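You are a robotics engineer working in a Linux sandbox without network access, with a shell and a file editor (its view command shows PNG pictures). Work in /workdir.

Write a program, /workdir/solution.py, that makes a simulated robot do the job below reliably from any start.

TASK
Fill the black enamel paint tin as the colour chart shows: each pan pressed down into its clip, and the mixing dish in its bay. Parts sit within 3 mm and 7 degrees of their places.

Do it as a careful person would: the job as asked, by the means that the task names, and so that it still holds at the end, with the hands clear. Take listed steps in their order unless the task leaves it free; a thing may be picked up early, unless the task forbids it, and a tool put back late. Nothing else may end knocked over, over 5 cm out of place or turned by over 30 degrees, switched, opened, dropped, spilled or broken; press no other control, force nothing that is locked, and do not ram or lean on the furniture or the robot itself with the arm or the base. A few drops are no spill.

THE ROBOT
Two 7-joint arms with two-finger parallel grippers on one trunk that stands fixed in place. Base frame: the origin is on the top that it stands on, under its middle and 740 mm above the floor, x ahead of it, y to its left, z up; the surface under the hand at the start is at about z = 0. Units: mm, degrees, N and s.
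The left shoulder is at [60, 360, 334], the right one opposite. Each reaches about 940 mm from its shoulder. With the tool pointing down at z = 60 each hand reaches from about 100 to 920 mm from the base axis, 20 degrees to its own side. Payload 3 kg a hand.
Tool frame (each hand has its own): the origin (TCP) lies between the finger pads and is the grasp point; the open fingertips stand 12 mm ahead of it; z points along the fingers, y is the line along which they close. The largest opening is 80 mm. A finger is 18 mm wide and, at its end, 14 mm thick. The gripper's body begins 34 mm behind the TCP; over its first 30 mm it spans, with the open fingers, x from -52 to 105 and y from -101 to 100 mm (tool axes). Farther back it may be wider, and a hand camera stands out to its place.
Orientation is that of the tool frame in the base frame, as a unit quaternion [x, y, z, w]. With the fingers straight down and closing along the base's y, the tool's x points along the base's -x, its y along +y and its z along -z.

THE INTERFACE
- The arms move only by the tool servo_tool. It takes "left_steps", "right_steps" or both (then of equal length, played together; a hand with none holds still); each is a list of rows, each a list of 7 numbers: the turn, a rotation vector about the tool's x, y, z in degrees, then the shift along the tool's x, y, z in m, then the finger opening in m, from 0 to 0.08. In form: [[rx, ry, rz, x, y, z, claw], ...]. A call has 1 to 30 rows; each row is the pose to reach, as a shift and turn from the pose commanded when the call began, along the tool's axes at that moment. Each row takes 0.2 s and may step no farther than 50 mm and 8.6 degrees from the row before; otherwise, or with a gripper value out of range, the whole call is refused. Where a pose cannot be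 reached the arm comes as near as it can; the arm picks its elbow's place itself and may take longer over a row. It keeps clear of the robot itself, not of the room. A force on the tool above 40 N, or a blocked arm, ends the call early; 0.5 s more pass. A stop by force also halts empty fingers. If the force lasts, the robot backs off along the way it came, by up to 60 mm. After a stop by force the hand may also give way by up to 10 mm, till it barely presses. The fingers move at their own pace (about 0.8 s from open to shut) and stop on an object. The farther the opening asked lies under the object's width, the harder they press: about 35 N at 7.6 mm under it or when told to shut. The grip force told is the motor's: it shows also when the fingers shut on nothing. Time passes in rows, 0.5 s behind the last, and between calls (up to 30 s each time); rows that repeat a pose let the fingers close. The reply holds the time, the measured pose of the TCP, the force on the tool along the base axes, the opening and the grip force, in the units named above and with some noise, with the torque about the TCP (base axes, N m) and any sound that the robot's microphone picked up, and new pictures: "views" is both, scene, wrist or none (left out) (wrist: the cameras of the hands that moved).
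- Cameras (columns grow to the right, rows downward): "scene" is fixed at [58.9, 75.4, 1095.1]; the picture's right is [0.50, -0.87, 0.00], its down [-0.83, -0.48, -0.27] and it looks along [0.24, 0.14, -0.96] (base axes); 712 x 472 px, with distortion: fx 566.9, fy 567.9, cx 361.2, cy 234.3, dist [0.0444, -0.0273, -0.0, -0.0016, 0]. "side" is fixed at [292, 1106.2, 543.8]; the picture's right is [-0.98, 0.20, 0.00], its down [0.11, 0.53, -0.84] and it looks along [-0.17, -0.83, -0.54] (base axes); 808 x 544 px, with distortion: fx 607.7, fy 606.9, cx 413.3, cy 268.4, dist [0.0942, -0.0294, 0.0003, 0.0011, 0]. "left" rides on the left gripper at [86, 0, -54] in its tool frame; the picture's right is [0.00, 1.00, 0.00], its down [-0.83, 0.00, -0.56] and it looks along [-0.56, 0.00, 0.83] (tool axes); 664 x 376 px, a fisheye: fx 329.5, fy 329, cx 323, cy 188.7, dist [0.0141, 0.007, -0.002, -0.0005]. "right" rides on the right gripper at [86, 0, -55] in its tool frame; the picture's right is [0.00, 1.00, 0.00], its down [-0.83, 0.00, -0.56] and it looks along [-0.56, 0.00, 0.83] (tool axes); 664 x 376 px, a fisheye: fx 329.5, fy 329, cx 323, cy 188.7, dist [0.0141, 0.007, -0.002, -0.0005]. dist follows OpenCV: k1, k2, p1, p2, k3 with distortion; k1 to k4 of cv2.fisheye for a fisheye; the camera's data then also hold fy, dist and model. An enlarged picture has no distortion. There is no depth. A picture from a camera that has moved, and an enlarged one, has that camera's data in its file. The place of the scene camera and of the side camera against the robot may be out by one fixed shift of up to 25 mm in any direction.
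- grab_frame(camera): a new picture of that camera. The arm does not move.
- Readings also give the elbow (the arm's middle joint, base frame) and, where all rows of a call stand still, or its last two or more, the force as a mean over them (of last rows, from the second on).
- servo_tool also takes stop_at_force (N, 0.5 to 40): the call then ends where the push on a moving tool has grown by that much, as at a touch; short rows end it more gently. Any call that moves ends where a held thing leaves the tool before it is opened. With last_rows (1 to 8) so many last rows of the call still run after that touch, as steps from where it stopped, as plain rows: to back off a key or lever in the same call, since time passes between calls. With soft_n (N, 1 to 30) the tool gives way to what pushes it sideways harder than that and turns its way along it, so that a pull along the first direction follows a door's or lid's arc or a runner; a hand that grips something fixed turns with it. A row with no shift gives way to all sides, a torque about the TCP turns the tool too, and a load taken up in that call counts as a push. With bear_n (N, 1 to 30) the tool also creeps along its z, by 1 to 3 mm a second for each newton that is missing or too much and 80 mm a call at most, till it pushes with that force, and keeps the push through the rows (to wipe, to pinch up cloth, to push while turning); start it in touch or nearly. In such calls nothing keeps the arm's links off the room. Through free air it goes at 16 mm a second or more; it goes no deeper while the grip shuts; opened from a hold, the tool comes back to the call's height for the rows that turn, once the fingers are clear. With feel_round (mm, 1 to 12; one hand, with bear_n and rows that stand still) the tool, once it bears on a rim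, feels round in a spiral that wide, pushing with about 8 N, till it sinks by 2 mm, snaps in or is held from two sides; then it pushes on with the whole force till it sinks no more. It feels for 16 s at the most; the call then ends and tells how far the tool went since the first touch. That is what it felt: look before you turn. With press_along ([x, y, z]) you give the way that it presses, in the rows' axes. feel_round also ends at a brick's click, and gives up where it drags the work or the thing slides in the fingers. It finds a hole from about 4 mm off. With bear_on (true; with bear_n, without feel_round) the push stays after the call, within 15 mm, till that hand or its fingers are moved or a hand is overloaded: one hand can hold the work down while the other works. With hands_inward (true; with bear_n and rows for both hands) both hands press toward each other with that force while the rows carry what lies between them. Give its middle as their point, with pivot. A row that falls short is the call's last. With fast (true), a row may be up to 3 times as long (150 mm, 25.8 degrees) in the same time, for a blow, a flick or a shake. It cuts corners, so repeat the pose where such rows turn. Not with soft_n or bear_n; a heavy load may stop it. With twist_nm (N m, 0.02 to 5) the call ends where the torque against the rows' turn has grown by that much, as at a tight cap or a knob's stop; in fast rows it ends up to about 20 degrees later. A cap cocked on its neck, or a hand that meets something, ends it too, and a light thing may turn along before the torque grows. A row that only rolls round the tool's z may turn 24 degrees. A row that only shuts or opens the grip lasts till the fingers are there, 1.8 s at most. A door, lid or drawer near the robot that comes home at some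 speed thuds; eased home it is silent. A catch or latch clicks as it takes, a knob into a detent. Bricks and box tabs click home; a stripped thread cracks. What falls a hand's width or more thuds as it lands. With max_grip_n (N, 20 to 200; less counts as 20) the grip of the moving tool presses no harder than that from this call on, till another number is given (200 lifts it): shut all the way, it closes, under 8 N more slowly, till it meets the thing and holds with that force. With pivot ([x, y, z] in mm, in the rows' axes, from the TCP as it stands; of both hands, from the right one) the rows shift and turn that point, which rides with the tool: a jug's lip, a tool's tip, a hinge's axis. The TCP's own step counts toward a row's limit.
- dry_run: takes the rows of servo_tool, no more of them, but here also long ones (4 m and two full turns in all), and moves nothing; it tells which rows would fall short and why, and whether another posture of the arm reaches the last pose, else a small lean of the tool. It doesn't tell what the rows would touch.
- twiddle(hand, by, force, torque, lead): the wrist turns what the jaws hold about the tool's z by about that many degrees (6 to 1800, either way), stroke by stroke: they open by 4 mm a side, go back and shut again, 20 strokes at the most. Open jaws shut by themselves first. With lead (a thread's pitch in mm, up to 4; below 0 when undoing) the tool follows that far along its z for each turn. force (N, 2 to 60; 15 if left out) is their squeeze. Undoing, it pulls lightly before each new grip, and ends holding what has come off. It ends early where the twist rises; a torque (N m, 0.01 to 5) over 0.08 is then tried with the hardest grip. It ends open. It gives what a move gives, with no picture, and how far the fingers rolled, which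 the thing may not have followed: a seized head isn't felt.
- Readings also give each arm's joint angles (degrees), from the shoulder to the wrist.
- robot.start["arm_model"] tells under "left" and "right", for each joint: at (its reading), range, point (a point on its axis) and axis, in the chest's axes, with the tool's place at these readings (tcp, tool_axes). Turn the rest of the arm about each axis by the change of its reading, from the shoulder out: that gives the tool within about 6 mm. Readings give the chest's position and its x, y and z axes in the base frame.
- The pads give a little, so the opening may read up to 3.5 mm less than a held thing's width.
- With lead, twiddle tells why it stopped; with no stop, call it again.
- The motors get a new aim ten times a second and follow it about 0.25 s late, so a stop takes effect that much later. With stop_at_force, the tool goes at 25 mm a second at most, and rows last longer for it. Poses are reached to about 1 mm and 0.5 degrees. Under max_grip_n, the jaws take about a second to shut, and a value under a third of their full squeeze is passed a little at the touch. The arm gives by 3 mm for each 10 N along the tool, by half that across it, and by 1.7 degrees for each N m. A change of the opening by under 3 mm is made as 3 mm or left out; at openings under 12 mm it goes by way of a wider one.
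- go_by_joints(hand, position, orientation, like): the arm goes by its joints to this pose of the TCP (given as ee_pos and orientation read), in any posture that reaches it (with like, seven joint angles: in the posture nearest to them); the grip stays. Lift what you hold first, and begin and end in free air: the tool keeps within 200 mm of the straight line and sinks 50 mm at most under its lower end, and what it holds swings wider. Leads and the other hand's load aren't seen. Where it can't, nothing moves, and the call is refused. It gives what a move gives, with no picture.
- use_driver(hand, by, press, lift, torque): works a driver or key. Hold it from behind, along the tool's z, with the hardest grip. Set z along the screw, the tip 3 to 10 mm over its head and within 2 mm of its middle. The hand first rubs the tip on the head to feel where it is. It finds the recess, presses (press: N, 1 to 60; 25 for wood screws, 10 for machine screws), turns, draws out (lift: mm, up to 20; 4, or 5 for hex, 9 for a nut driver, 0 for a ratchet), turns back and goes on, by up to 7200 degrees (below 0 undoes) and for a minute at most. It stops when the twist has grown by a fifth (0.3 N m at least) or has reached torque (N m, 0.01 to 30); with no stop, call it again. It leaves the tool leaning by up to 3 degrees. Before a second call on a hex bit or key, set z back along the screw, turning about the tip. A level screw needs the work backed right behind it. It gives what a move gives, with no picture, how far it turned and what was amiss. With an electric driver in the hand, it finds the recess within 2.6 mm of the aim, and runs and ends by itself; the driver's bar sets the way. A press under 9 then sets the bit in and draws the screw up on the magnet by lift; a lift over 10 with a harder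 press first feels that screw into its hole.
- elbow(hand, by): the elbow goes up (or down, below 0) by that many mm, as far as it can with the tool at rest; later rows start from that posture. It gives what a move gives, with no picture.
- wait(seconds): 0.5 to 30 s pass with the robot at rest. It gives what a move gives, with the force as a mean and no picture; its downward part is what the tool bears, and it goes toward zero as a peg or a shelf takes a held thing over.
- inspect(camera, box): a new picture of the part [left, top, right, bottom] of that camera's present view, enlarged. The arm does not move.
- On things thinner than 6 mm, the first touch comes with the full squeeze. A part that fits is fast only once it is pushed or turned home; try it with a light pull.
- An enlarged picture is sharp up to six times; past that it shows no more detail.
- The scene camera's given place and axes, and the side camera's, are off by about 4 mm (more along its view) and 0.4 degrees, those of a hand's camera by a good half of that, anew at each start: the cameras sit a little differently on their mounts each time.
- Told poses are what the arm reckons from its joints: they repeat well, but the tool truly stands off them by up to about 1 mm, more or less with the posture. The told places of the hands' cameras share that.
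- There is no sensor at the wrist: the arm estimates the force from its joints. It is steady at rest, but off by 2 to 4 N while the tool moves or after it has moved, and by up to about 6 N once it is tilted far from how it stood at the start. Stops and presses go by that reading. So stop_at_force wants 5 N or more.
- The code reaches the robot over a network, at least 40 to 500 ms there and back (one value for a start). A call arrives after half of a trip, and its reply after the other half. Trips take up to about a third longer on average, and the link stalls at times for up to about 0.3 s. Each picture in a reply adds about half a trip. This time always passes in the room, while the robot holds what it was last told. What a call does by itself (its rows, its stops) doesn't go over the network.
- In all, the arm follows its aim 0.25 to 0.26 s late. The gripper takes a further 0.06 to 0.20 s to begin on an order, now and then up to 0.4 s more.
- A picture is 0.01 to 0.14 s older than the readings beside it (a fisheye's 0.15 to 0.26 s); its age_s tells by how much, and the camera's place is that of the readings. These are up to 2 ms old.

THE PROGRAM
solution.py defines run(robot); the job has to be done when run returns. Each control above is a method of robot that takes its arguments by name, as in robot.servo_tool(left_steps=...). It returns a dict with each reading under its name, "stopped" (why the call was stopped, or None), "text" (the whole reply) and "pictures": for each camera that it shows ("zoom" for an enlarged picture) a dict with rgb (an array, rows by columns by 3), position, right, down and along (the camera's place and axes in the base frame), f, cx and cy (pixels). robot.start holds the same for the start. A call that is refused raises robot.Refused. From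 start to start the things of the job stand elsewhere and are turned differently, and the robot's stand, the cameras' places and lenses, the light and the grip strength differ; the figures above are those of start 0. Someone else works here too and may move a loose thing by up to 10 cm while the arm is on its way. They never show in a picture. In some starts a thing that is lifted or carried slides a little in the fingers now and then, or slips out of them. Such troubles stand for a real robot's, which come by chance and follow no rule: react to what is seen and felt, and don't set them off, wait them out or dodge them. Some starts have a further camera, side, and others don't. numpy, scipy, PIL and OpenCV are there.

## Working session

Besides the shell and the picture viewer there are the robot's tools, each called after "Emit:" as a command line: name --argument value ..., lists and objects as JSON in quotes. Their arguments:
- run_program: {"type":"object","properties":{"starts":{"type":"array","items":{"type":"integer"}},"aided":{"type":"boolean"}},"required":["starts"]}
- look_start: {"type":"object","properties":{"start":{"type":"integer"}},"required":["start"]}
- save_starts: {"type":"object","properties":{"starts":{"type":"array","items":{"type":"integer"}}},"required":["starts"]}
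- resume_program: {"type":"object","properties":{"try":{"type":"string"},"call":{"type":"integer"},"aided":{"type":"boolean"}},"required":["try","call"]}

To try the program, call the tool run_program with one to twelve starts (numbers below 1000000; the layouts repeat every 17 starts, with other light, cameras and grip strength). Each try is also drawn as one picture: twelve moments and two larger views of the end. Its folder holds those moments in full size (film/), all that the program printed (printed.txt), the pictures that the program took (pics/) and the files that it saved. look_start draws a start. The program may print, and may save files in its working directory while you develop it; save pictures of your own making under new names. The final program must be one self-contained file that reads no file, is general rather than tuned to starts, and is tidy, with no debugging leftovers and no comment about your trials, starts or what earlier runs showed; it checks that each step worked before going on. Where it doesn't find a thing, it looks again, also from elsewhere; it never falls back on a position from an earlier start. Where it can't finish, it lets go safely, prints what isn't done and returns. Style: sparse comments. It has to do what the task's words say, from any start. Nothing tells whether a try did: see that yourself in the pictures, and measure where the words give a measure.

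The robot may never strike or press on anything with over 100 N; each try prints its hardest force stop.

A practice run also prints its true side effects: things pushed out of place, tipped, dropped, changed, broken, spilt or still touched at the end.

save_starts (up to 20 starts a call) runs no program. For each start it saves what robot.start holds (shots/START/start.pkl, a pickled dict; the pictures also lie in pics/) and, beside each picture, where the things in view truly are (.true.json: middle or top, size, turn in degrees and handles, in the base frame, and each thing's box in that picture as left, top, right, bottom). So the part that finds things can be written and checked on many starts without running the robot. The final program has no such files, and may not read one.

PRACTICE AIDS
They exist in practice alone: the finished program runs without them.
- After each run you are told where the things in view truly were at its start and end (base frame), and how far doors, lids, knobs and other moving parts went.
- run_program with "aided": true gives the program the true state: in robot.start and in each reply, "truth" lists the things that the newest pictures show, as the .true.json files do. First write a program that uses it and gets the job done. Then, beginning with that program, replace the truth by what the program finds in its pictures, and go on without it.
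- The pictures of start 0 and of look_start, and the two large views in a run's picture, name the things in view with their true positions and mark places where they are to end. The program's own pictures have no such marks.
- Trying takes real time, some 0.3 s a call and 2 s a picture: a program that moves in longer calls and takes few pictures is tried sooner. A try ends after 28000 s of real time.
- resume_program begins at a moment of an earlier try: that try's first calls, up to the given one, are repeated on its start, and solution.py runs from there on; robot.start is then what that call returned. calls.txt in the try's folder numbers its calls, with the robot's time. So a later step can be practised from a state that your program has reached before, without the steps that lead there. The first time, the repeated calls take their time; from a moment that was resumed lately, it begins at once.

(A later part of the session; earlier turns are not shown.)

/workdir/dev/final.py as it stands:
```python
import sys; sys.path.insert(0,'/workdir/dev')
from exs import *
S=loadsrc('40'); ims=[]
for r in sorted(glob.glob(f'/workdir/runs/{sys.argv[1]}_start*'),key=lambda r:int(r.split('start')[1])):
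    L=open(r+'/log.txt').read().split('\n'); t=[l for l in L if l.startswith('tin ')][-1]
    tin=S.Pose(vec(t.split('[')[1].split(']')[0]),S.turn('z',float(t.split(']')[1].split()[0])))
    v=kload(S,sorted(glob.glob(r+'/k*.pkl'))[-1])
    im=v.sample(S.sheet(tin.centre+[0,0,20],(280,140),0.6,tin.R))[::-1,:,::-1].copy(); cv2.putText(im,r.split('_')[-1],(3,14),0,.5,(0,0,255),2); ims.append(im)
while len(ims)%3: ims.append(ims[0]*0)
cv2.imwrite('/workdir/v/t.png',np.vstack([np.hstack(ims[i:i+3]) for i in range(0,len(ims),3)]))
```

View /workdir/v/t.png

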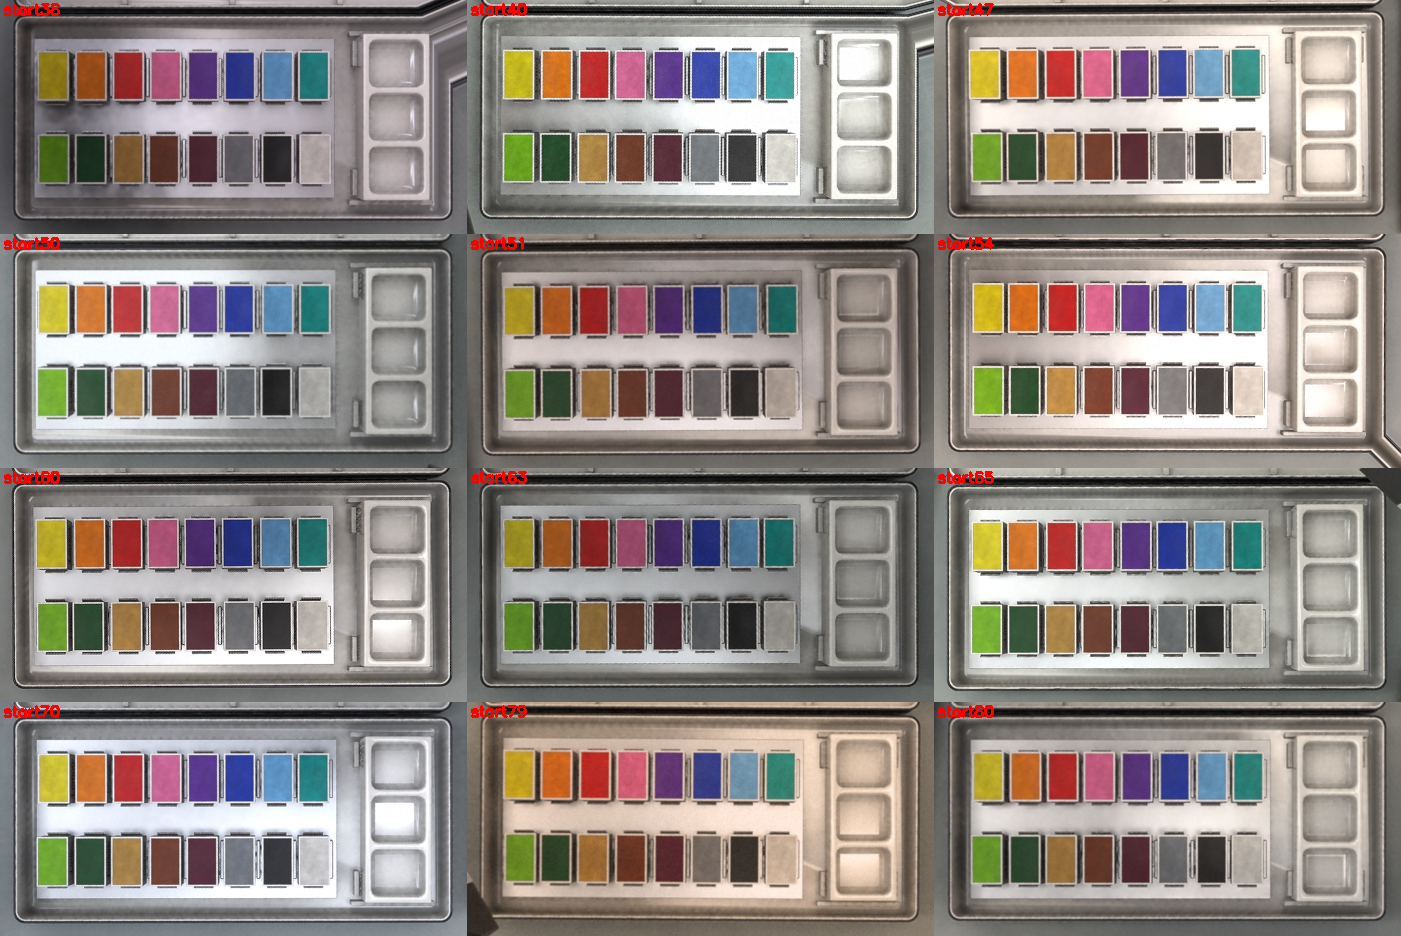

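```bash
cd /workdir && for s in 79 70 47; do echo "--- $s"; n=$(grep -n -E "above|over 40|40 N" runs/025_start$s/log.txt | head -1 | cut -d: -f1); sed -n "$((n-4)),$((n+2))p" runs/025_start$s/log.txt | cut -c1-220; done; echo; sed -n '341,380p' runs/025_start60/log.txt | grep -v -E "^picture|^find|^   old" | cut -c1-200
```

```text
--- 79
    630.1 l [272.2  81.7  40.2] w 16.0 q 60 13 -7 157 -15 17 -24 F [0.3, 0.5, -1.4]  
    631.1 l [272.3  88.1  40.8] w 16.0 q 59 12 -7 158 -16 17 -24 F [0.4, 0.0, -1.9]  
    635.5 l [272.5  87.7  33.6] w 15.8 q 59 14 -7 158 -16 16 -23 F [0.9, -0.5, 0.0] stopped in row 19 (left hand): the force on the tool changed by as much as was asked; the commanded pose now lies on the row's line, as 
press 24 [0.33 0.52 0.02]
    636.4 l [272.2  87.7  33.7] w 16.0 q 59 14 -7 158 -16 16 -23 F [0.3, -0.3, -1.6] stopped in row 2 (left hand): the force on the tool passed its limit at 40 N (the readings are from after the stop); the commanded pose
    637.8 l [272.3  86.7  40.6] w 16.0 q 59 12 -7 158 -16 17 -24 F [0.4, -0.6, -1.7]  
    638.8 l [271.9  81.1  42.8] w 16.0 q 59 12 -6 157 -15 18 -24 F [0.3, -0.1, -1.1]  
--- 70
    229.6 l [249.8 110.7  40.1] w 15.9 q 54 9 -3 163 -21 15 -16 F [-0.3, -1.5, 2.1]  
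    230.8 l [249.6 116.5  40.2] w 15.9 q 54 9 -3 164 -22 14 -16 F [0.7, 0.5, 1.6]  
    235.4 l [249.6 116.6  33.5] w 15.9 q 54 11 -4 164 -23 13 -15 F [1.3, -0.6, 2.4] stopped in row 19 (left hand): the force on the tool changed by as much as was asked; the commanded pose now lies on the row's line, as 
press 24 [-0.04  0.33 -0.08]
    236.6 l [249.6 116.4  33.6] w 15.9 q 54 11 -4 164 -23 13 -15 F [-0.2, -0.1, 2.1] stopped in row 2 (left hand): the force on the tool passed its limit at 40 N (the readings are from after the stop); the commanded pose
    238.2 l [249.8 116.4  40.7] w 15.9 q 53 9 -3 164 -22 15 -16 F [-0.6, -0.4, 0.5]  
    239.5 l [249.4 110.9  42.1] w 15.9 q 53 9 -2 163 -21 15 -16 F [1.0, 0.0, 1.6]  
--- 47
    202.7 l [306.  142.7  28.1] w 34.8 q 50 14 -9 161 -23 12 -25 F [-1.8, 1.2, -0.2]  
    203.9 l [306.1 143.3  40.3] w 34.8 q 49 11 -8 162 -22 14 -26 F [0.2, 0.1, -1.4]  
    205.1 l [306.1 143.3  40.2] w 15.8 q 49 11 -8 161 -22 14 -26 F [0.3, 0.2, -1.3]  
    206.1 l [306.2 149.6  40.1] w 15.8 q 49 10 -9 162 -23 14 -26 F [0.6, 0.1, -1.0]  
    208.9 l [305.9 150.   33.6] w 15.8 q 49 12 -9 162 -24 13 -25 F [-0.8, -0.1, 0.6] stopped in row 11 (left hand): the force on the tool passed its limit at 40 N (the readings are from after the stop); the commanded pos
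press 24 [-0.02  0.14  0.02]
    209.9 l [305.9 149.6  40.7] w 15.8 q 48 10 -9 162 -23 14 -26 F [0.5, 0.8, -2.4]  

    435.2 r [185.2 207.8  62. ] w 34.0 q 92 30 -14 130 -10 0 32 F [1.5, 1.4, -1.5]  
sight [190.7 216.4  -0. ] [191.18 218.33  -0.66] 58.6 20 0.67
dry : the arm would meet the robot's body; short by 9.0 mm and 0.0 degrees; no clear posture reaches the last pose from here; it does with the tool turned by [-4.0, 14.0, 4.0] degrees about the base a
dry : the arm would meet the robot's body; short by 4.0 mm and 0.0 degrees; no clear posture reaches the last pose from here; it does with the tool turned by [-4.0, 14.0, 4.0] degrees about the base a
dry : the arm would meet the robot's body; short by 6.0 mm and 0.0 degrees; no clear posture reaches the last pose from here; it does with the tool turned by [-4.0, 14.0, 4.0] degrees about the base a
TROUBLE there is no room for the fingers
    437.9 r [255.3 158.5 121.6] w 34.0 q 73 18 -3 129 15 26 57 F [-0.1, 0.7, -0.6]  
    439.2 r [245.8 163.1 225.6] w 34.0 q 55 9 10 125 30 47 73 F [-1.4, 2.0, -0.7]  
== direct 3 right Grasp(spin=180, lean=20, shift=0, depth=5.2, margin=4.0) 16 [191.2 216.8   0. ]
    447.6 r [308.7 150.7  60.8] w 34.0 q 70 28 -6 128 0 13 -84 F [-0.8, 0.2, -0.5]  
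    449.9 r [185.4 207.8  61.5] w 34.0 q 91 30 -14 130 -13 0 -144 F [-0.3, 1.1, -0.8]  
sight [191.2 216.8   0. ] [191.42 218.43  -0.28] 58.5 20 0.79
dry 3: the arm would meet the robot's body; short by 9.0 mm and 0.0 degrees; no clear posture reaches the last pose from here; it does with the tool turned by [7.0, 12.0, 5.0] degrees about the base a
dry 3: the arm would meet the robot's body; short by 7.0 mm and 0.0 degrees; no clear posture reaches the last pose from here; it does with the tool turned by [7.0, 12.0, 5.0] degrees about the base a
dry : the arm would meet the robot's body; short by 10.0 mm and 0.0 degrees; no clear posture reaches the last pose from here; it does with the tool turned by [7.0, 12.0, 5.0] degrees about the base a
TROUBLE there is no room for the fingers
    452.8 r [220.3 181.9  43. ] w 34.0 q 93 32 -18 131 -6 4 -131 F [1.4, 0.5, -3.8]  
    455.0 r [521.6 319.3 345.8] w 34.0 q 81 37 -32 87 0 16 -77 F [0.5, -0.6, -1.6]  
    458.5 r [237.2 256.2 225.8] w 34.0 q 65 33 5 84 12 80 36 F [0.6, 1.8, 0.3]  
== direct 3 right Grasp(spin=0, lean=-20, shift=0, depth=5.2, margin=4.0) 25 [192.4 217.4   0. ]
    464.2 r [433.8 258.4 320.9] w 34.0 q 80 20 -23 103 10 29 27 F [0.0, 1.1, -2.6]  
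    465.7 r [304.  123.1  90.6] w 34.0 q 89 25 -25 126 19 34 43 F [0.0, 1.9, -0.5]  
    467.4 r [186.6 208.3  61.3] w 34.0 q 92 31 -14 130 -10 0 32 F [1.4, 0.8, -2.2]  
sight [192.4 217.4   0. ] [191.44 218.65  -0.46] 58.5 20 0.67
dry  the arm would meet the robot's body; short by 11.0 mm and 0.0 degrees; no clear posture reaches the last pose from here; it does with the tool turned by [-4.0, 14.0, 4.0] degrees about the base a
dry : the arm would meet the robot's body; short by 6.0 mm and 0.0 degrees; no clear posture reaches the last pose from here; it does with the tool turned by [-4.0, 14.0, 4.0] degrees about the base a
dry : the arm would meet the robot's body; short by 9.0 mm and 0.0 degrees; no clear posture reaches the last pose from here; it does with the tool turned by [-4.0, 14.0, 4.0] degrees about the base a
TROUBLE there is no room for the fingers
    469.7 r [231.4 159.6  51.2] w 34.0 q 90 29 -17 134 -3 4 42 F [0.0, 2.3, -1.1]  
```

```bash
cd /workdir && sed -n '536,592p' runs/025_start65/log.txt | grep -v -E "^picture|^find|^   old|^sight" | cut -c1-210; python3 dev/ins3.py 025 | tail -12
```

```text
    667.2 l [321.  632.2  41.6] w 28.8 q -37 17 -6 146 -12 34 -15 F [0.3, -0.1, -0.1]  
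    668.4 l [331.  635.2  67.9] w 28.8 q -36 13 -6 145 -11 39 -16 F [1.2, -0.3, -0.4]  
    673.6 l [380.9 495.1  68.7] w 28.8 q -69 10 31 164 -53 0 -174 F [1.6, 0.5, -0.2]  
    675.5 l [351.9 440.7  68.6] w 28.8 q -64 13 21 162 -96 -9 -169 F [2.1, -1.0, 0.8]  
    677.2 l [255.7 402.7  69.2] w 28.8 q -57 16 8 162 -134 -19 -171 F [3.4, -0.7, 0.1]  
held 0.0 0.74 0.74 
tin [291.47 358.49   0.  ] -77.52 25 0.68
    679.5 l [258.3 392.9  46.2] w 28.8 q -64 21 14 162 -129 -13 -178 F [2.0, -0.6, 1.1]  
    680.7 l [258.3 392.9  46.3] w 28.8 q -64 21 14 162 -129 -13 -178 F [1.9, -0.6, 0.8]  
SHORT [ 0.1  0.1 20.6]
seat 8 [ 0.08  0.08 16.96]
TROUBLE something lies in the place
    682.1 l [258.4 393.4  60.7] w 28.8 q -59 18 11 162 -131 -16 -174 F [3.1, 0.8, -0.5]  
    683.5 l [255.4 402.8  94.4] w 28.8 q -52 10 6 161 -139 -24 -163 F [2.5, -0.8, -1.0]  
refused left [-28. -14.   3. 160. -71.  30. -83.] from [ -52.   10.    6.  162. -140.  -24. -163.] 2
refused left [ -40.   -2.    4.  161. -105.    3. -123.] from [ -52.   10.    6.  162. -140.  -24. -163.] 1
    685.2 l [327.4 448.8  93.6] w 28.8 q -47 4 6 161 -122 -10 -143 F [0.4, -1.7, -0.8]  
    686.5 l [381.1 496.9 117.5] w 28.8 q -42 -1 6 160 -106 2 -122 F [0.7, -0.9, 0.3]  
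    688.3 l [414.4 553.4 195.8] w 28.8 q -29 -13 4 160 -70 29 -83 F [0.8, -0.4, -0.2]  
    691.4 l [299.3 379.6 285.7] w 28.8 q -3 -37 0 158 -1 83 -3 F [-0.8, 0.6, 1.1]  
    695.7 l [287.3 121.9  61.6] w 28.8 q 44 9 2 154 0 35 1 F [0.4, -0.5, 0.0]  
    696.8 l [279.4 130.2  47.3] w 28.8 q 44 11 2 156 0 32 1 F [0.9, 0.1, 1.9]  
    700.5 l [280.2 129.4  27.5] w 28.8 q 44 15 2 155 0 29 1 F [0.7, -0.2, 1.5] stopped in row 15 (left hand): the force on the tool changed by as much as was asked; the commanded pose now lies on the row's line
    701.5 l [279.6 129.8  27.4] w 34.9 q 44 15 2 155 0 29 1 F [1.6, -1.0, 1.3]  
    702.9 l [279.5 130.7  39.5] w 34.9 q 43 12 2 156 0 31 1 F [1.1, 0.2, -0.4]  
    703.7 l [279.7 130.3  41.6] w 34.9 q 43 12 2 156 0 31 1 F [-1.1, -0.9, -0.1]  
    705.0 l [287.5 122.8  67.9] w 34.9 q 43 7 2 155 0 36 1 F [-0.4, 0.0, 0.0]  
== direct 11 right Grasp(spin=180, lean=10, shift=0, depth=5.2, margin=4.0) 19 [279.7 129.8   6. ]
    706.4 r [ 366.8 -359.6  641.8] w 33.6 q 1 -35 0 105 0 109 -44 F [-2.0, -1.8, 0.5]  
    709.1 l [366.9 360.2 642.3] w 34.9 q 1 -35 0 104 0 110 -44 F [0.6, -0.4, 0.6]  
    711.0 r [504.8 -78.2 385. ] w 33.6 q 35 -4 0 115 -6 71 -50 F [-1.1, -2.2, 0.4]  
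    712.9 r [275.5 134.5  68.2] w 33.6 q 71 26 -3 125 -14 33 -55 F [-0.7, -0.6, 0.4]  
    714.9 r [280.3 130.   38.3] w 33.6 q 71 30 -4 125 -14 29 -54 F [-0.2, -1.4, -0.2]  
    716.9 r [280.1 130.7  26.8] w 33.6 q 71 32 -4 124 -15 28 -54 F [-1.1, -1.3, 1.2]  
there [-0.03  1.01  0.42]
    717.9 r [280.1 130.7  26.9] w 28.8 q 71 32 -4 124 -15 28 -54 F [-1.1, -1.4, 1.4]  
    719.5 r [279.6 130.2  40.3] w 28.8 q 70 30 -3 125 -15 29 -54 F [-1.3, -0.8, -0.4]  
    720.7 r [276.6 132.9  67.9] w 28.8 q 70 26 -3 125 -14 32 -54 F [-0.6, -1.7, -0.9]  
    723.4 r [346.1 230.6  68.5] w 28.8 q 56 40 10 99 -20 43 -112 F [-0.9, -1.3, -0.5]  
    725.4 r [325.4 319.3  70. ] w 28.8 q 46 55 29 81 -32 50 -155 F [-1.5, -1.3, 0.9]  
    727.0 r [259.8 387.5  70.3] w 28.8 q 45 66 42 72 -44 49 -189 F [-0.2, -0.7, -0.4]  
held 0.0 0.78 0.78 
tin [289.74 359.03   0.  ] -77.99 19 0.53
dry 2: the arm would meet the robot's body; short by 6.0 mm and 0.0 degrees; no clear posture reaches the last pose from here; it does with the tool turned by [8.0, 12.0, 2.0] degrees about the base axes)
TROUBLE the place is out of reach
refused right [ 54.  56.  25.  70. -12.  57. -50.] from [  46.   66.   43.   72.  -44.   49. -189.] 2
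63 s8 [ 2.8  2.   0.1  0.1  1.6  2.3 -0.  -0.3  3.6 -0.4 -0.1 -0.3  2.4  1.4  2.6  2.7]
   s26 [-0.3 -0.4 -0.5 -0.4 -0.2 -0.5 -0.5 -0.3  3.6 -0.5 -0.3 -0.4  1.9 -0.  -0.2  2.7] P [ 0.2 -0.1 -0.2 -0.  -0.1  0.  -0.2  0.4  0.1 -0.   0.1  0.3  0.3 -0.3 -0.  -0.1] dish [([(8, np.float64(0.0))], [np.float64(-0.3)])]
65 s8 [-0.3  3.7  2.8  0.2  2.9 -0.4  0.5 -0.3 -0.2  0.3  0.3 -0.2 17.   1.4  2.7  2.3  0.4]
   s26 [-0.7  2.1 -0.6  0.  -0.3 -0.4  0.3 -0.3 -0.3  0.2  0.3 -0.3 17.  -0.1 -0.4 -0.6  0.2] P [ 0.1  0.   0.  -0.3 -0.2 -0.2 -0.  -0.2  0.   0.1 -0.2 -0.1 -0.3 -0.4  0.1 -0.3] dish [([(8, np.float64(4.6)), (8, np.float64(0.1))], [np.float64(-0.4)])]
70 s8 [ 2.9 -0.1  0.1  0.2 -0.1  0.7 -0.4  2.4  0.2 -0.2 -0.1 -0.4  0.6  1.6  0.3  0. ]
   s26 [ 0.1 -0.2  0.   0.1 -0.3  0.2 -0.4 -0.2  0.1 -0.3 -0.3 -0.7  0.5 -1.   0.1 -0.5] P [ 0.2 -0.1 -0.1  0.3  0.2  0.4 -0.1  0.2  0.1  0.   0.1  0.1 -0.1  0.3  0.3  0.3] dish [([(8, np.float64(-0.48))], [np.float64(0.02)])]
79 s8 [ 4.1  0.   2.8  2.8  2.6  0.  -0.1  0.6  0.6  3.   3.7  0.2 -0.1 -0.2  0.2  2.9]
   s26 [-0.4 -0.1  0.1  0.1 -0.4 -0.1  0.   0.4  0.6  0.1 -0.1  0.  -0.4 -0.3  0.1  0.4] P [ 0.2  0.1  0.1  0.   0.2 -0.1  0.   0.   0.2 -0.1  0.   0.1  0.1  0.  -0.1  0. ] dish [([(8, np.float64(-0.58))], [np.float64(-0.28)])]
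80 s8 [ 2.8 -0.3  0.1 -0.3 -0.8  0.3 -0.4 -0.2  3.8 -0.2 -0.1  0.1  0.4 -0.2  0.5  2. ]
   s26 [ 0.  -0.5  0.  -0.4 -1.  -0.5 -0.5 -0.3  3.8 -0.5 -0.2 -0.2  0.2 -0.2 -0.   2. ] P [-0.3 -0.2 -0.2  0.1 -0.2 -0.1 -0.  -0.   0.   0.1  0.   0.  -0.1 -0.6 -0.1 -0.5] dish [([(8, np.float64(-0.5))], [np.float64(-0.3)])]
[(1.9, '50', 3), (1.8, '70', 2), (1.7, '63', 7), (1.7, '40', 10), (1.6, '65', 4), (1.6, '54', 2), (1.5, '79', 12), (1.5, '70', 14), (1.5, '60', 2), (1.4, '70', 12), (1.4, '60', 8), (1.4, '54', 8), (1.4, '54', 0), (1.4, '50', 13)]
like [0.02 0.5  0.64 0.7 ]
```

```bash
cd /workdir && cat src/10_body.py src/20_room.py src/45_clutter.py; sed -n 30,60p src/30_camera.py
```

```text
# ---------------------------------------------------------------- the robot's shape and reach

def beads(a, b, radius, gap=0.8):
    a, b = np.array(a, float), np.array(b, float)
    count = int(np.ceil(norm(b - a) / (gap * radius))) + 1
    return [[*p, radius] for p in np.linspace(a, b, count)]


# Links 1 to 6 as capsules, with the arm stretched straight up from its foot.
LINKS = [
    (1, (0, 0, 170), (0, 0, 250), 58), (1, (0, -20, 270), (0, -72, 333), 57),
    (2, (0, 20, 333), (0, 72, 333), 57), (2, (0, 45, 385), (0, 0, 445), 56), (2, (0, 0, 490), (0, 0, 490), 57),
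    (3, (0, 0, 535), (0, 0, 575), 57), (3, (40, 30, 612), (82, 56, 649), 55),
    (4, (82, -56, 649), (40, -30, 688), 55), (4, (0, 0, 725), (0, 0, 765), 56),
    (5, (0, 0, 800), (0, 25, 835), 54), (5, (0, 65, 875), (0, 92, 985), 36), (5, (0, 40, 1033), (0, 82, 1033), 48),
    (6, (0, 0, 1033), (-45, 0, 1033), 47), (6, (-88, 0, 995), (-88, 0, 1045), 47)]
HAND = np.array(
    beads((0, 0, -165), (0, 0, -135), 45) + beads((0, -62, -128), (0, 62, -128), 33)
    + beads((0, -72, -92), (0, 72, -92), 29) + beads((0, -80, -68), (0, 80, -68), 23)
    + beads((0, -85, -52), (0, 85, -52), 18) + beads((-10, -93, -43), (-10, 93, -43), 9, 2.5)
    + beads((10, -93, -43), (10, 93, -43), 9, 2.5) + [[0, y, -108, 18] for y in (-88, 88)]
    + [[-45, y, z, 8] for y in (-8, 8) for z in (-52, -66, -80)]
    + beads((40, 0, -95), (72, 0, -80), 9) + [[92, 0, -69, 21]])
FINGER = np.array(
    [[x, y, z, 1] for x, z in ((-8.2, 11.2), (0, 11.2), (8.2, 11.2), (-8.2, 3), (8.2, 3), (-8.2, -6), (8.2, -6))
     for y in (1, 7.5, 14)] + [[x, 14, -13, 6] for x in (-4, 4)] + [[0, 17, -27, 11]], float)


def hand_balls(opening):
    finger = FINGER + [0, opening / 2, 0, 0]
    return np.concatenate([HAND, finger, finger * [1, -1, 1, 1]])


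def hand_corners(opening):
    """The points of a hand that the arms' own control keeps off the arms' bases."""
    body = [(93.1, 10.5, -51.6), (105.7, 10.1, -70.1), (-48.8, 14.5, -46.5), (-47.5, 16, -94)]
    paired = [(13.9, 92.3, -38.6), (13.9, 97.6, -60.8), (28.4, 79.5, -125.4)]
    fingers = [(x, opening / 2 + y, z) for x, thick, z in ((7.5, 12.9, 9.1), (7.3, 16.3, -7.2)) for y in (0, thick)]
    return np.array([(x, y * share, z) for x, y, z in body for share in (-1, 0, 1)]
                    + [(x * side, y * share, z) for x, y, z in paired for side in (-1, 1) for share in (-1, 0, 1)]
                    + [(x * side, y * share, z) for x, y, z in fingers for side in (-1, 1) for share in (-1, 1)])


class Solid:
    """A box with rounded upright edges."""

    def __init__(self, centre, size, R=np.eye(3), rounding=0.0, margin=0.0):
        self.centre, self.half, self.R = np.array(centre, float), np.array(size) / 2, R
        self.rounding, self.margin = rounding, margin

    def distance(self, points):
        d = np.abs((points - self.centre) @ self.R) - self.half + [self.rounding, self.rounding, 0]
        flat = norm(np.maximum(d[..., :2], 0)) + np.minimum(d[..., :2].max(-1), 0) - self.rounding
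        outside = np.hypot(np.maximum(flat, 0), np.maximum(d[..., 2], 0))
        return outside + np.minimum(np.maximum(flat, d[..., 2]), 0) - self.margin

    def blocks(self, eye, points):
        """Whether the box stands between the eye and each point."""
        start, way = (eye - self.centre) @ self.R, (points - eye) @ self.R + 1e-9
        one, other = (-self.half - start) / way, (self.half - start) / way
        return np.minimum(one, other).max(-1).clip(0) < np.maximum(one, other).min(-1).clip(max=1)


class Arm:
    def __init__(self, name, model, chest):
        self.name = name
        self.low, self.high = np.array(model['range'], float).T
        self.points = np.array(model['point']) + chest
        self.axes = np.array(model['axis']) / norm(np.array(model['axis']))[:, None]
        self.tcp = np.array(model['tcp']) + chest
        self.tool_axes = Rotation.from_matrix(np.array(model['tool_axes']).T).as_matrix()
        R, t = self.frames(-np.array([model['at']], float))
        self.tcp, self.tool_axes = R[7][0] @ self.tcp + t[7][0], R[7][0] @ self.tool_axes
        self.points = np.array([R[i][0] @ self.points[i] + t[i][0] for i in range(7)])
        self.axes = np.array([R[i][0] @ self.axes[i] for i in range(7)])
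        self.foot = self.points[0] * [1, 1, 0]
        self.sense = np.sign(self.axes[0, 2])
        balls = [(link, ball) for link, a, b, radius in LINKS for ball in beads(a, b, radius)]
        self.link = np.array([link for link, _ in balls])
        self.body = np.array([ball for _, ball in balls]) * [1, self.sense, 1, 1] + [*self.foot, 0]

    def frames(self, q):
        R, t = [np.tile(np.eye(3), (len(q), 1, 1))], [np.zeros((len(q), 3))]
        for i in range(7):
            step = Rotation.from_rotvec(np.radians(q[:, i, None]) * self.axes[i]).as_matrix()
            t.append(t[-1] + np.einsum('nij,nj->ni', R[-1], self.points[i] - step @ self.points[i]))
            R.append(R[-1] @ step)
        return R, t

    def tool(self, q):
        R, t = self.frames(np.atleast_2d(q))
        return R[7] @ self.tcp + t[7], R[7] @ self.tool_axes

    def balls(self, q):
        R, t = self.frames(q)
        return np.stack([R[link] @ ball[:3] + t[link] for link, ball in zip(self.link, self.body)], 1)

    def slack(self, q):
        return np.minimum(q - self.low, self.high - q)

    def solve(self, place, axes, q, rounds=60, ease=1.0):
        """Damped inverse kinematics for a batch of poses, easing the joints off their limits."""
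        q = np.clip(np.array(q, float), self.low + 2, self.high - 2)
        for k in range(rounds + 1):
            R, t = self.frames(q)
            tcp = R[7] @ self.tcp + t[7]
            twist = Rotation.from_matrix(axes @ (R[7] @ self.tool_axes).transpose(0, 2, 1)).as_rotvec()
            error = np.concatenate([place - tcp, 250 * twist], 1)
            if k == rounds:
                return q, (norm(error) < 0.5) & (self.slack(q).min(1) > 1.9)
            about = np.stack([R[i] @ self.axes[i] for i in range(7)], 1)
            through = np.stack([R[i] @ self.points[i] + t[i] for i in range(7)], 1)
            J = np.radians(np.concatenate([np.cross(about, tcp[:, None] - through), 250 * about], 2))
            away = np.exp((self.low - q) / 7) - np.exp((q - self.high) / 7)
            push = 6 * ease * away * (k < rounds - 8)
            weighted = J / (1 + 30 * away ** 2)[..., None]
            system = J.transpose(0, 2, 1) @ weighted + 0.03 * np.eye(6)
            error -= np.einsum('nji,nj->ni', J, push)
            step = (weighted @ np.linalg.solve(system, error[..., None]))[..., 0] + push
            step *= np.minimum(1, 15 / (np.abs(step).max(1, keepdims=True) + 1e-9))
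            q = np.clip(q + step, self.low + 2, self.high - 2)

    def postures(self, place, axes):
        """Joint solutions from several elbow swings; gives them with the index of their pose."""
        place, axes = np.array(place, float), np.array(axes)
        wrist = place - 200 * axes[:, :, 2] - self.foot
        bearing = self.sense * np.degrees(np.arctan2(wrist[:, 1], wrist[:, 0]))
        seeds = []
        for swing in (0, 45, -45, 85, -85):
            q = np.tile([swing, 15 + abs(swing) / 5, -swing, 140, swing, 35, 0.0], (len(place), 1))
            q[:, 0] = wrap(q[:, 0] + bearing)
            tool = self.tool(q)[1]
            left = Rotation.from_matrix(tool.transpose(0, 2, 1) @ axes).as_quat()
            roll = np.degrees(2 * np.arctan2(left[:, 2], left[:, 3])) * np.sign(self.axes[6] @ self.tool_axes[:, 2])
            middle = (self.low[6] + self.high[6]) / 2
            q[:, 6] = middle + wrap(roll - middle)
            seeds.append(q)
        index = np.tile(np.arange(len(place)), len(seeds))
        q, ok = self.solve(place[index], axes[index], np.concatenate(seeds))
        return q[ok], index[ok]

    def strain(self, q):
        near_limit = (40 * np.exp(-self.slack(q) / 5)).sum(1)
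        stretched = 30 * np.exp((27 - q[:, 3]) / 8)
        return near_limit + stretched + (q[:, 2] / 45) ** 2 + (q[:, 4] / 38) ** 2


def fixtures(arms):
    """The camera post, the arms' feet, and the bounds of the workplace ahead and to the right."""
    solids = [Solid((0, 0, 28), (94, 94, 56), rounding=47), Solid((0, 0, 70), (72, 72, 36), rounding=30),
              Solid((-12, 0, 96), (160, 52, 22)), Solid((-85, 0, 540), (50, 50, 900), turn('y', -11), 25),
              Solid((1185, 0, 500), (1000, 4000, 3000)), Solid((0, -1100, 500), (4000, 1000, 3000))]
    for arm in arms:
        solids += [Solid(arm.foot + [0, 0, 20], (144, 144, 40), rounding=72),
                   Solid(arm.foot + [0, 0, 70], (130, 130, 140), rounding=65),
                   Solid(arm.foot + [-65, 0, 50], (170, 150, 100), rounding=40),
                   Solid(arm.foot + [-55, 0, 7], (200, 190, 14), rounding=25)]
    return solids


# ---------------------------------------------------------------- obstacles and ways round them

class Room:
    """What the arms must keep clear of."""

    def __init__(self, arms):
        self.arms = arms
        self.solids = {'fixtures': fixtures(arms.values())}
        self.bases = [Solid(arm.foot + [x, -y * np.sign(arm.foot[1]), 38.2 + tall / 2], (172.6, 172.6, tall),
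                            rounding=86.3, margin=10.8)
                      for arm in arms.values() for x, y, tall in ((5.3, 6.2, 116.3), (-68.9, 2.1, 75))]
        self.joints, self.refused = {}, []
        self.clutter = None

    def gaps(self, centres, radius, ignore=()):
        """The least distance to any thing for each row of balls, up to 30 mm; the fingers ignore some things."""
        points, size = centres.reshape(-1, 3), np.tile(radius + 2 * (radius > 5), len(centres))
        gap = np.minimum(points[:, 2] - size - 0.5, 30)
        low = np.flatnonzero(points[:, 2] - size < 60)
        for key, solids in self.solids.items():
            for solid in solids:
                reach = np.abs(solid.R) @ solid.half + solid.margin + 30
                near = low if solid.centre[2] + reach[2] < 60 else np.arange(len(points))
                near = near[size[near] > 8] if key in ignore else near
                near = near[(np.abs(points[near] - solid.centre) < reach + size[near, None]).all(1)]
                gap[near] = np.minimum(gap[near], solid.distance(points[near]) - size[near])
        if self.clutter is not None:
            gap = np.minimum(gap, self.clutter.distance(points) - size)
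        return gap.reshape(len(centres), -1).min(1)

    def leeway(self, place, axes, opening):
        """How much nearer to the arms' bases their control would let a hand come, for each pose."""
        corners = place[:, None] + hand_corners(opening) @ axes.transpose(0, 2, 1)
        return np.min([base.distance(corners).min(1) for base in self.bases], 0)

    def hand_gaps(self, tools, opening, ignore=()):
        balls = hand_balls(opening)
        place, axes = np.array([tool.centre for tool in tools]), np.array([tool.R for tool in tools])
        things = self.gaps(place[:, None] + balls[:, :3] @ axes.transpose(0, 2, 1), balls[:, 3], ignore)
        return np.minimum(things, self.leeway(place, axes, opening))

    def clearance(self, arm, q, opening, load=None, ignore=(), other=None):
        """For each posture, the least distance to anything, and that to the robot beyond what its control likes."""
        place, axes = arm.tool(q)
        hand = hand_balls(opening) if load is None else np.concatenate([hand_balls(opening), load])
        body, leeway = arm.balls(q), self.leeway(place, axes, opening)
        centres = np.concatenate([body, place[:, None] + hand[:, :3] @ axes.transpose(0, 2, 1)], 1)
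        radius = np.concatenate([arm.body[:, 3], hand[:, 3]])
        link = np.concatenate([arm.link, np.full(len(hand), 7)])

        def between(part, balls, girth):
            part = part & (radius > 5)
            mine = centres[:, part]
            square = (mine ** 2).sum(2)[..., None] + (balls ** 2).sum(2)[:, None] - 2 * mine @ balls.transpose(0, 2, 1)
            return (np.sqrt(np.maximum(square, 0)) - radius[part, None] - girth).min((1, 2))

        mate = self.mate(arm)
        at = np.array([self.joints[mate.name] if other is None else other], float)
        place, axes = mate.tool(at)
        theirs = np.concatenate([mate.balls(at)[0], place + HAND[:, :3] @ axes[0].T, place])
        trunk, forearm = arm.link <= 2, (arm.link > 2) & (arm.body[:, 2] < 950)
        own = np.array([between(link >= 5, body[:, trunk], arm.body[trunk, 3]),
                        between(link == 7, body[:, trunk], arm.body[trunk, 3]),
                        between(link == 7, body[:, forearm], arm.body[forearm, 3]),
                        between(link > 0, theirs[None], np.r_[mate.body[:, 3], HAND[:, 3], 55])]).T
        things = np.minimum(self.gaps(centres[:, link > 2], radius[link > 2], ignore), leeway)
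        return np.minimum(things, (own - [8, 15, 0, 16]).min(1)), (own - [22, 48, 20, 55]).min(1)

    def shadowed(self, arm, q, lines):
        """Whether the robot or the chart stands in a line of sight, for each posture."""
        mate = self.mate(arm)
        gap = np.min([solid.distance(lines) for key in ('fixtures', 'chart') for solid in self.solids.get(key, ())], 0)
        for who, balls in ((arm, arm.balls(q)), (mate, mate.balls(np.array([self.joints[mate.name]])))):
            gap = np.minimum(gap, (norm(lines[:, :, None] - balls[:, None]) - who.body[:, 3]).min(2))
        return gap.min(1) < 6

    def robot_balls(self):
        balls = beads((0, 0, 30), (0, 0, 90), 52) + beads((-10, 0, 130), (-90, 0, 550), 30) + [[45, 0, 96, 32]]
        for name, arm in self.arms.items():
            balls += beads(arm.foot + 40 * UP, arm.foot + 100 * UP, 70)
            balls += np.c_[arm.balls(self.joints[name][None])[0], arm.body[:, 3] + 4].tolist()
        return np.array(balls)

    def was_refused(self, arm, q):
        return any(name == arm.name and np.abs(q - old).max() < 12 for name, old in self.refused)

    def mate(self, arm):
        return self.arms['left' if arm.name == 'right' else 'right']

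    def route(self, arm, start, goal, opening, load=None):
        """Postures to pass from start to goal: level if that is clear, else round or over things, else searched for."""
        ends = np.array([start, goal])
        end_gaps, end_places = np.array(self.clearance(arm, ends, opening, load)), arm.tool(ends)[0]

        def clear(path, lift=np.inf):
            q = np.concatenate([np.linspace(a, b, int(np.abs(b - a).max() / 1.5) + 2) for a, b in zip(path, path[1:])])
            place = arm.tool(q)[0]
            if load is not None and place[:, 2].max() > end_places[:, 2].max() + lift + 12:
                return False
            needed = np.minimum(end_gaps, 9)[:, None] - 1.5 + norm(place[:, None] - end_places) / 12
            return (np.array(self.clearance(arm, q, opening, load)) > needed.min(2).clip(max=9)).all()

        bows = [turn('z', angle) @ [width, 0, 0] for width in (45, 110) for angle in range(0, 360, 45) if load is not None]
        for offset in [0 * UP, 25 * UP, *bows, 70 * UP, 130 * UP, 220 * UP]:
            share = np.linspace(0, 1, max(int(np.abs(goal - start).max() / 50) + 2, 4 * offset[:2].any()))
            even = start + share[:, None] * (goal - start)
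            place, axes = arm.tool(even)
            place[:, 2] = np.interp(share, [0, 1], end_places[:, 2])
            q, ok = arm.solve(place + offset, axes, even, 25, 0.3)
            path = [start, *np.where(ok[:, None], q, even)[slice(None) if offset[2] else slice(1, -1)], goal]
            if clear(path):
                return shorten(path, lambda part: clear(part, offset[2]))[1:]
        path = search(arm, start, goal, clear)
        return path and shorten(path, clear)[1:]


def shorten(path, clear):
    short, i = [path[0]], 0
    while i < len(path) - 1:
        i = next((j for j in range(len(path) - 1, i + 1, -1) if clear([path[i], path[j]])), i + 1)
        short.append(path[i])
    return short


def search(arm, start, goal, clear):
    """Grows a tree of postures from each end until they meet."""
    rng = np.random.default_rng(1)
    weight = np.array([1, 1, 0.7, 0.8, 0.4, 0.4, 0.25])
    trees = [[[start]], [[goal]]]

    def grow(tree, aim, reach):
        branch = min(tree, key=lambda b: norm((b[-1] - aim) * weight))
        share = min(1, reach / (norm((aim - branch[-1]) * weight) + 1e-6))
        step = branch[-1] + share * (aim - branch[-1])
        if not clear([branch[-1], step]):
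            return None
        tree.append(branch + [step])
        return tree[-1]

    for k in range(700):
        mine, theirs = trees[k % 2], trees[1 - k % 2]
        aim = start + rng.random() * (goal - start) + rng.normal(size=7) * rng.uniform(8, 45)
        branch = grow(mine, np.clip(aim, arm.low + 4, arm.high - 4), rng.uniform(5, 30))
        while branch and (joined := grow(theirs, branch[-1], 25)):
            if np.allclose(joined[-1], branch[-1]):
                path = branch + joined[-2::-1]
                return path[::-1] if k % 2 else path
    return None


def disc(radius):
    return cv2.getStructuringElement(cv2.MORPH_ELLIPSE, (2 * radius + 1,) * 2)


class Clutter:
    """A height map of all else on the bench: the trays' rims, and what the pictures have not shown to be free."""
    CELL, RIM = 2.0, 10.5
    HEIGHTS = np.array([RIM, 44, 56, 68, 80, 92, 104, 128, 164, 200, 248, 296])

    def __init__(self):
        self.ground = sheet(np.array([300, 200, self.RIM - 1]), (1000, 1800), self.CELL)
        self.rims, self.known = np.zeros(self.ground.shape[:2], bool), np.zeros(self.ground.shape[:2], np.uint8)
        self.rim_view, self.tops = np.zeros((2, *self.rims.shape))

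    def cells(self, points):
        at = np.round((points[..., :2] - self.ground[0, 0, :2]) / self.CELL).astype(int)
        return at[..., 1].clip(0, self.rims.shape[0] - 1), at[..., 0].clip(0, self.rims.shape[1] - 1)

    def add_rims(self, view):
        """Rims are narrow strips of wood colour."""
        sight = view.origin - self.ground
        quality = view.sees(self.ground) * (sight[..., 2] / norm(sight)) ** 2 / norm(sight)
        colour = view.sample(self.ground, cv2.GaussianBlur(view.rgb, (0, 0), 1)).astype(np.float32) + 12
        warmth = np.log(colour[..., 0] / colour[..., 2])
        strip = (cv2.morphologyEx(warmth, cv2.MORPH_TOPHAT, disc(3)) > 0.2) & (quality > 0)
        strip &= warmth > np.log(np.median((view.rgb[..., 0] + 12.0) / (view.rgb[..., 2] + 12.0))) + 0.2
        pieces, _ = ndimage.label(strip, np.ones((3, 3)))
        better = quality > 0.9 * self.rim_view
        self.rims[better] = ((np.bincount(pieces.ravel()) > 22)[pieces] & strip)[better]
        self.rim_view = np.maximum(self.rim_view, quality)

    def carve(self, views, flat, tall):
        """Keeps the space that is unseen, or is seen mostly against edges other than known things' and wood's own."""
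        for solid in flat + tall:
            corners = solid.centre + np.array(list(product((-1, 1), repeat=3))) * solid.half @ solid.R.T
            cv2.fillConvexPoly(self.known, cv2.convexHull(np.int32(self.cells(corners)[::-1]).T.copy()), 1)
        known = cv2.dilate(self.known | self.rims, disc(8)) > 0
        voxels = (self.ground[::3, ::3][~known[::3, ::3]] + np.arange(26, 290, 12)[:, None, None] * UP).reshape(-1, 3)
        on_stand = (voxels[:, 0] < 25) & (np.abs(voxels[:, 1]) < 470)
        voxels = voxels[(voxels[:, 2] < np.where(voxels[:, 0] > 500, 290, 130)) & ~on_stand]
        plain, edged, explained, unseen = votes = np.zeros((4, len(voxels)), int)
        for view in views:
            image = cv2.GaussianBlur(view.rgb.astype(np.float32), (0, 0), 1.3)
            slope = np.sqrt((cv2.Scharr(image, -1, 1, 0) ** 2 + cv2.Scharr(image, -1, 0, 1) ** 2).mean(2)) / 32
            slope *= ndimage.minimum_filter(np.log((image[..., 0] + 12) / (image[..., 2] + 12)), 5) < 0.25
            behind = known | ndimage.binary_dilation(
                np.any([solid.blocks(view.origin, self.ground) for solid in tall], 0), iterations=8)
            edge = (view.sample(self.ground, slope) > 0.016 * view.level) & ~behind
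            edge = cv2.morphologyEx(cv2.dilate(np.uint8(edge), disc(2)), cv2.MORPH_CLOSE, disc(5))
            fields, _ = ndimage.label(1 - edge)
            kind = np.where(behind, 2, edge | (np.bincount(fields.ravel()) < 5000)[fields])
            kind[~view.sees(self.ground) | (norm(self.ground - view.origin) > 2 * view.origin[2])] = 3
            kind[[0, -1]] = kind[:, [0, -1]] = 3
            index = np.flatnonzero(voxels[:, 2] < view.origin[2] - 20)
            votes[kind[self.cells(view.slide(voxels[index], self.RIM))], index] += 1
        taken = voxels[(edged > 3 * plain) & (edged >= explained) | (plain + explained == 0)]
        tops, feet = np.zeros((2, *known.shape))
        np.maximum.at(tops, self.cells(taken), taken[:, 2] + 6)
        feet[self.cells(taken[taken[:, 2] < 55])] = 1
        feet = cv2.morphologyEx(cv2.dilate(feet, np.ones((3, 3))), cv2.MORPH_OPEN, disc(3))
        self.tops = cv2.dilate(tops, np.ones((3, 3))) * cv2.dilate(feet, disc(15))

    def update(self):
        layers = [self.rims] + [self.tops > below for below in self.HEIGHTS[:-1]]
        self.gaps = np.stack([cv2.distanceTransform(1 - np.uint8(layer), cv2.DIST_L2, 5) for layer in layers], -1)
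        self.gaps = np.minimum(self.gaps, 500) * self.CELL - self.CELL / 2

    def distance(self, points):
        flat, above = self.gaps[self.cells(points)], points[..., 2:] - self.HEIGHTS
        return (np.hypot(flat.clip(0), above.clip(0)) + np.maximum(flat, above).clip(max=0)).min(-1)


            sight = ball[:3] - self.origin
            if sight @ self.axes[:, 2] > ball[3]:
                across = np.linalg.svd(sight[None])[2][1:] * ball[3]
                outline = self.pixels(ball[:3] + np.cos(ring) * across[0] + np.sin(ring) * across[1])
                cv2.fillPoly(self.hidden, [np.clip(outline, -9999, 9999).astype(np.int32)], 1)

    def sees(self, points):
        at = np.round(self.pixels(points)).clip(-1, self.size).astype(int)
        inside = ((at >= 2) & (at < self.size - 2)).all(-1)
        at = at * inside[..., None]
        return inside & (self.hidden[at[..., 1], at[..., 0]] == 0)

    def sample(self, points, image=None):
        at = self.pixels(points).astype(np.float32)
        image = self.rgb if image is None else image
        return cv2.remap(image, at[..., 0], at[..., 1], cv2.INTER_LINEAR, borderMode=cv2.BORDER_REPLICATE)

    def slide(self, points, height):
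        """Where the lines of sight to points meet a level."""
        sight = points - self.origin
        return self.origin + sight * (height - self.origin[2]) / sight[..., 2:]


def sheet(centre, size, pitch, R=np.eye(3)):
    """A grid of points in the x-y plane of a frame."""
    u, v = (np.arange(-side / 2, side / 2 + 1e-6, pitch) for side in size)
    return centre + u[None, :, None] * R[:, 0] + v[:, None, None] * R[:, 1]
```

```bash
cd /workdir && cat > dev/final.sh <<'E'
#!/bin/bash
# final build: the sources without their log lines
cd /workdir; cat src/*.py | grep -v -E '^\s*(if .*: )?(log|keep)\(' | python3 -c "import sys; sys.stdout.write(sys.stdin.read().rstrip()+'\n')" > ${1:-solution.py}; python3 -m py_compile ${1:-solution.py} && echo built final
E
chmod +x dev/final.sh; dev/final.sh /tmp/final.py; awk 'length>120{print NR": "length": "$0}' /tmp/final.py; python3 -m pyflakes /tmp/final.py 2>&1 | head; grep -n -E "log\(|keep\(" /tmp/final.py | grep -v np.log
```

```text
built final
301: 123:         bows = [turn('z', angle) @ [width, 0, 0] for width in (45, 110) for angle in range(0, 360, 45) if load is not None]
554: 127: FLIPPED, TIPPED = (Shape(outline(size[2] * UP, size - 0.25, trim=1) + outline(0 * UP, size - 0.25, facing=1, trim=1), 10, size)
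639: 121:     """The colours along a pan's four sides: inside its rim, on it, outside it and well away; all relative to the rim."""
956: 122:         likeness = np.array([skin(now, facing.moved(-sag * UP), between) for sag in sags]) @ skin(before, facing, between)
1235: 121:                   - 0.1 * (self.missed(pose) + self.in_line(shape, pose)), shape, pose) for score, shape, pose in blocks]
1254: 128:         return Part(shape, Pose(np.maximum(pose(top) - top + UP, [-np.inf, -np.inf, 0]), turn('z', yaw_of(pose.R))), stray=True)
1310: 128:         if norm(place.local(part.pose.centre)[:2]) > slack or abs(wrap(yaw_of(part.pose.R) - yaw_of(place.R), 180)) > 3 * slack:
1442: 122:         fit = np.flatnonzero((room.hand_gaps(tools, opening, ignore) > 0) & (room.hand_gaps(hovers, opening, ignore) > 0))
1479: 121:         ends = self.reaches(hand, [grasp.tool(part, place) for grasp in options], options[0].opening(part) + 1, ('tin',))
1487: 122:         gaps = [solid.distance(points) for key, solids in self.room.solids.items() if key is not part for solid in solids]
1750: 125:             if reaches := self.planner.reaches(hand, [touch.tool(part, place) for touch in options], opening, ('tin', part)):
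python3.13: No module named pyflakes
```

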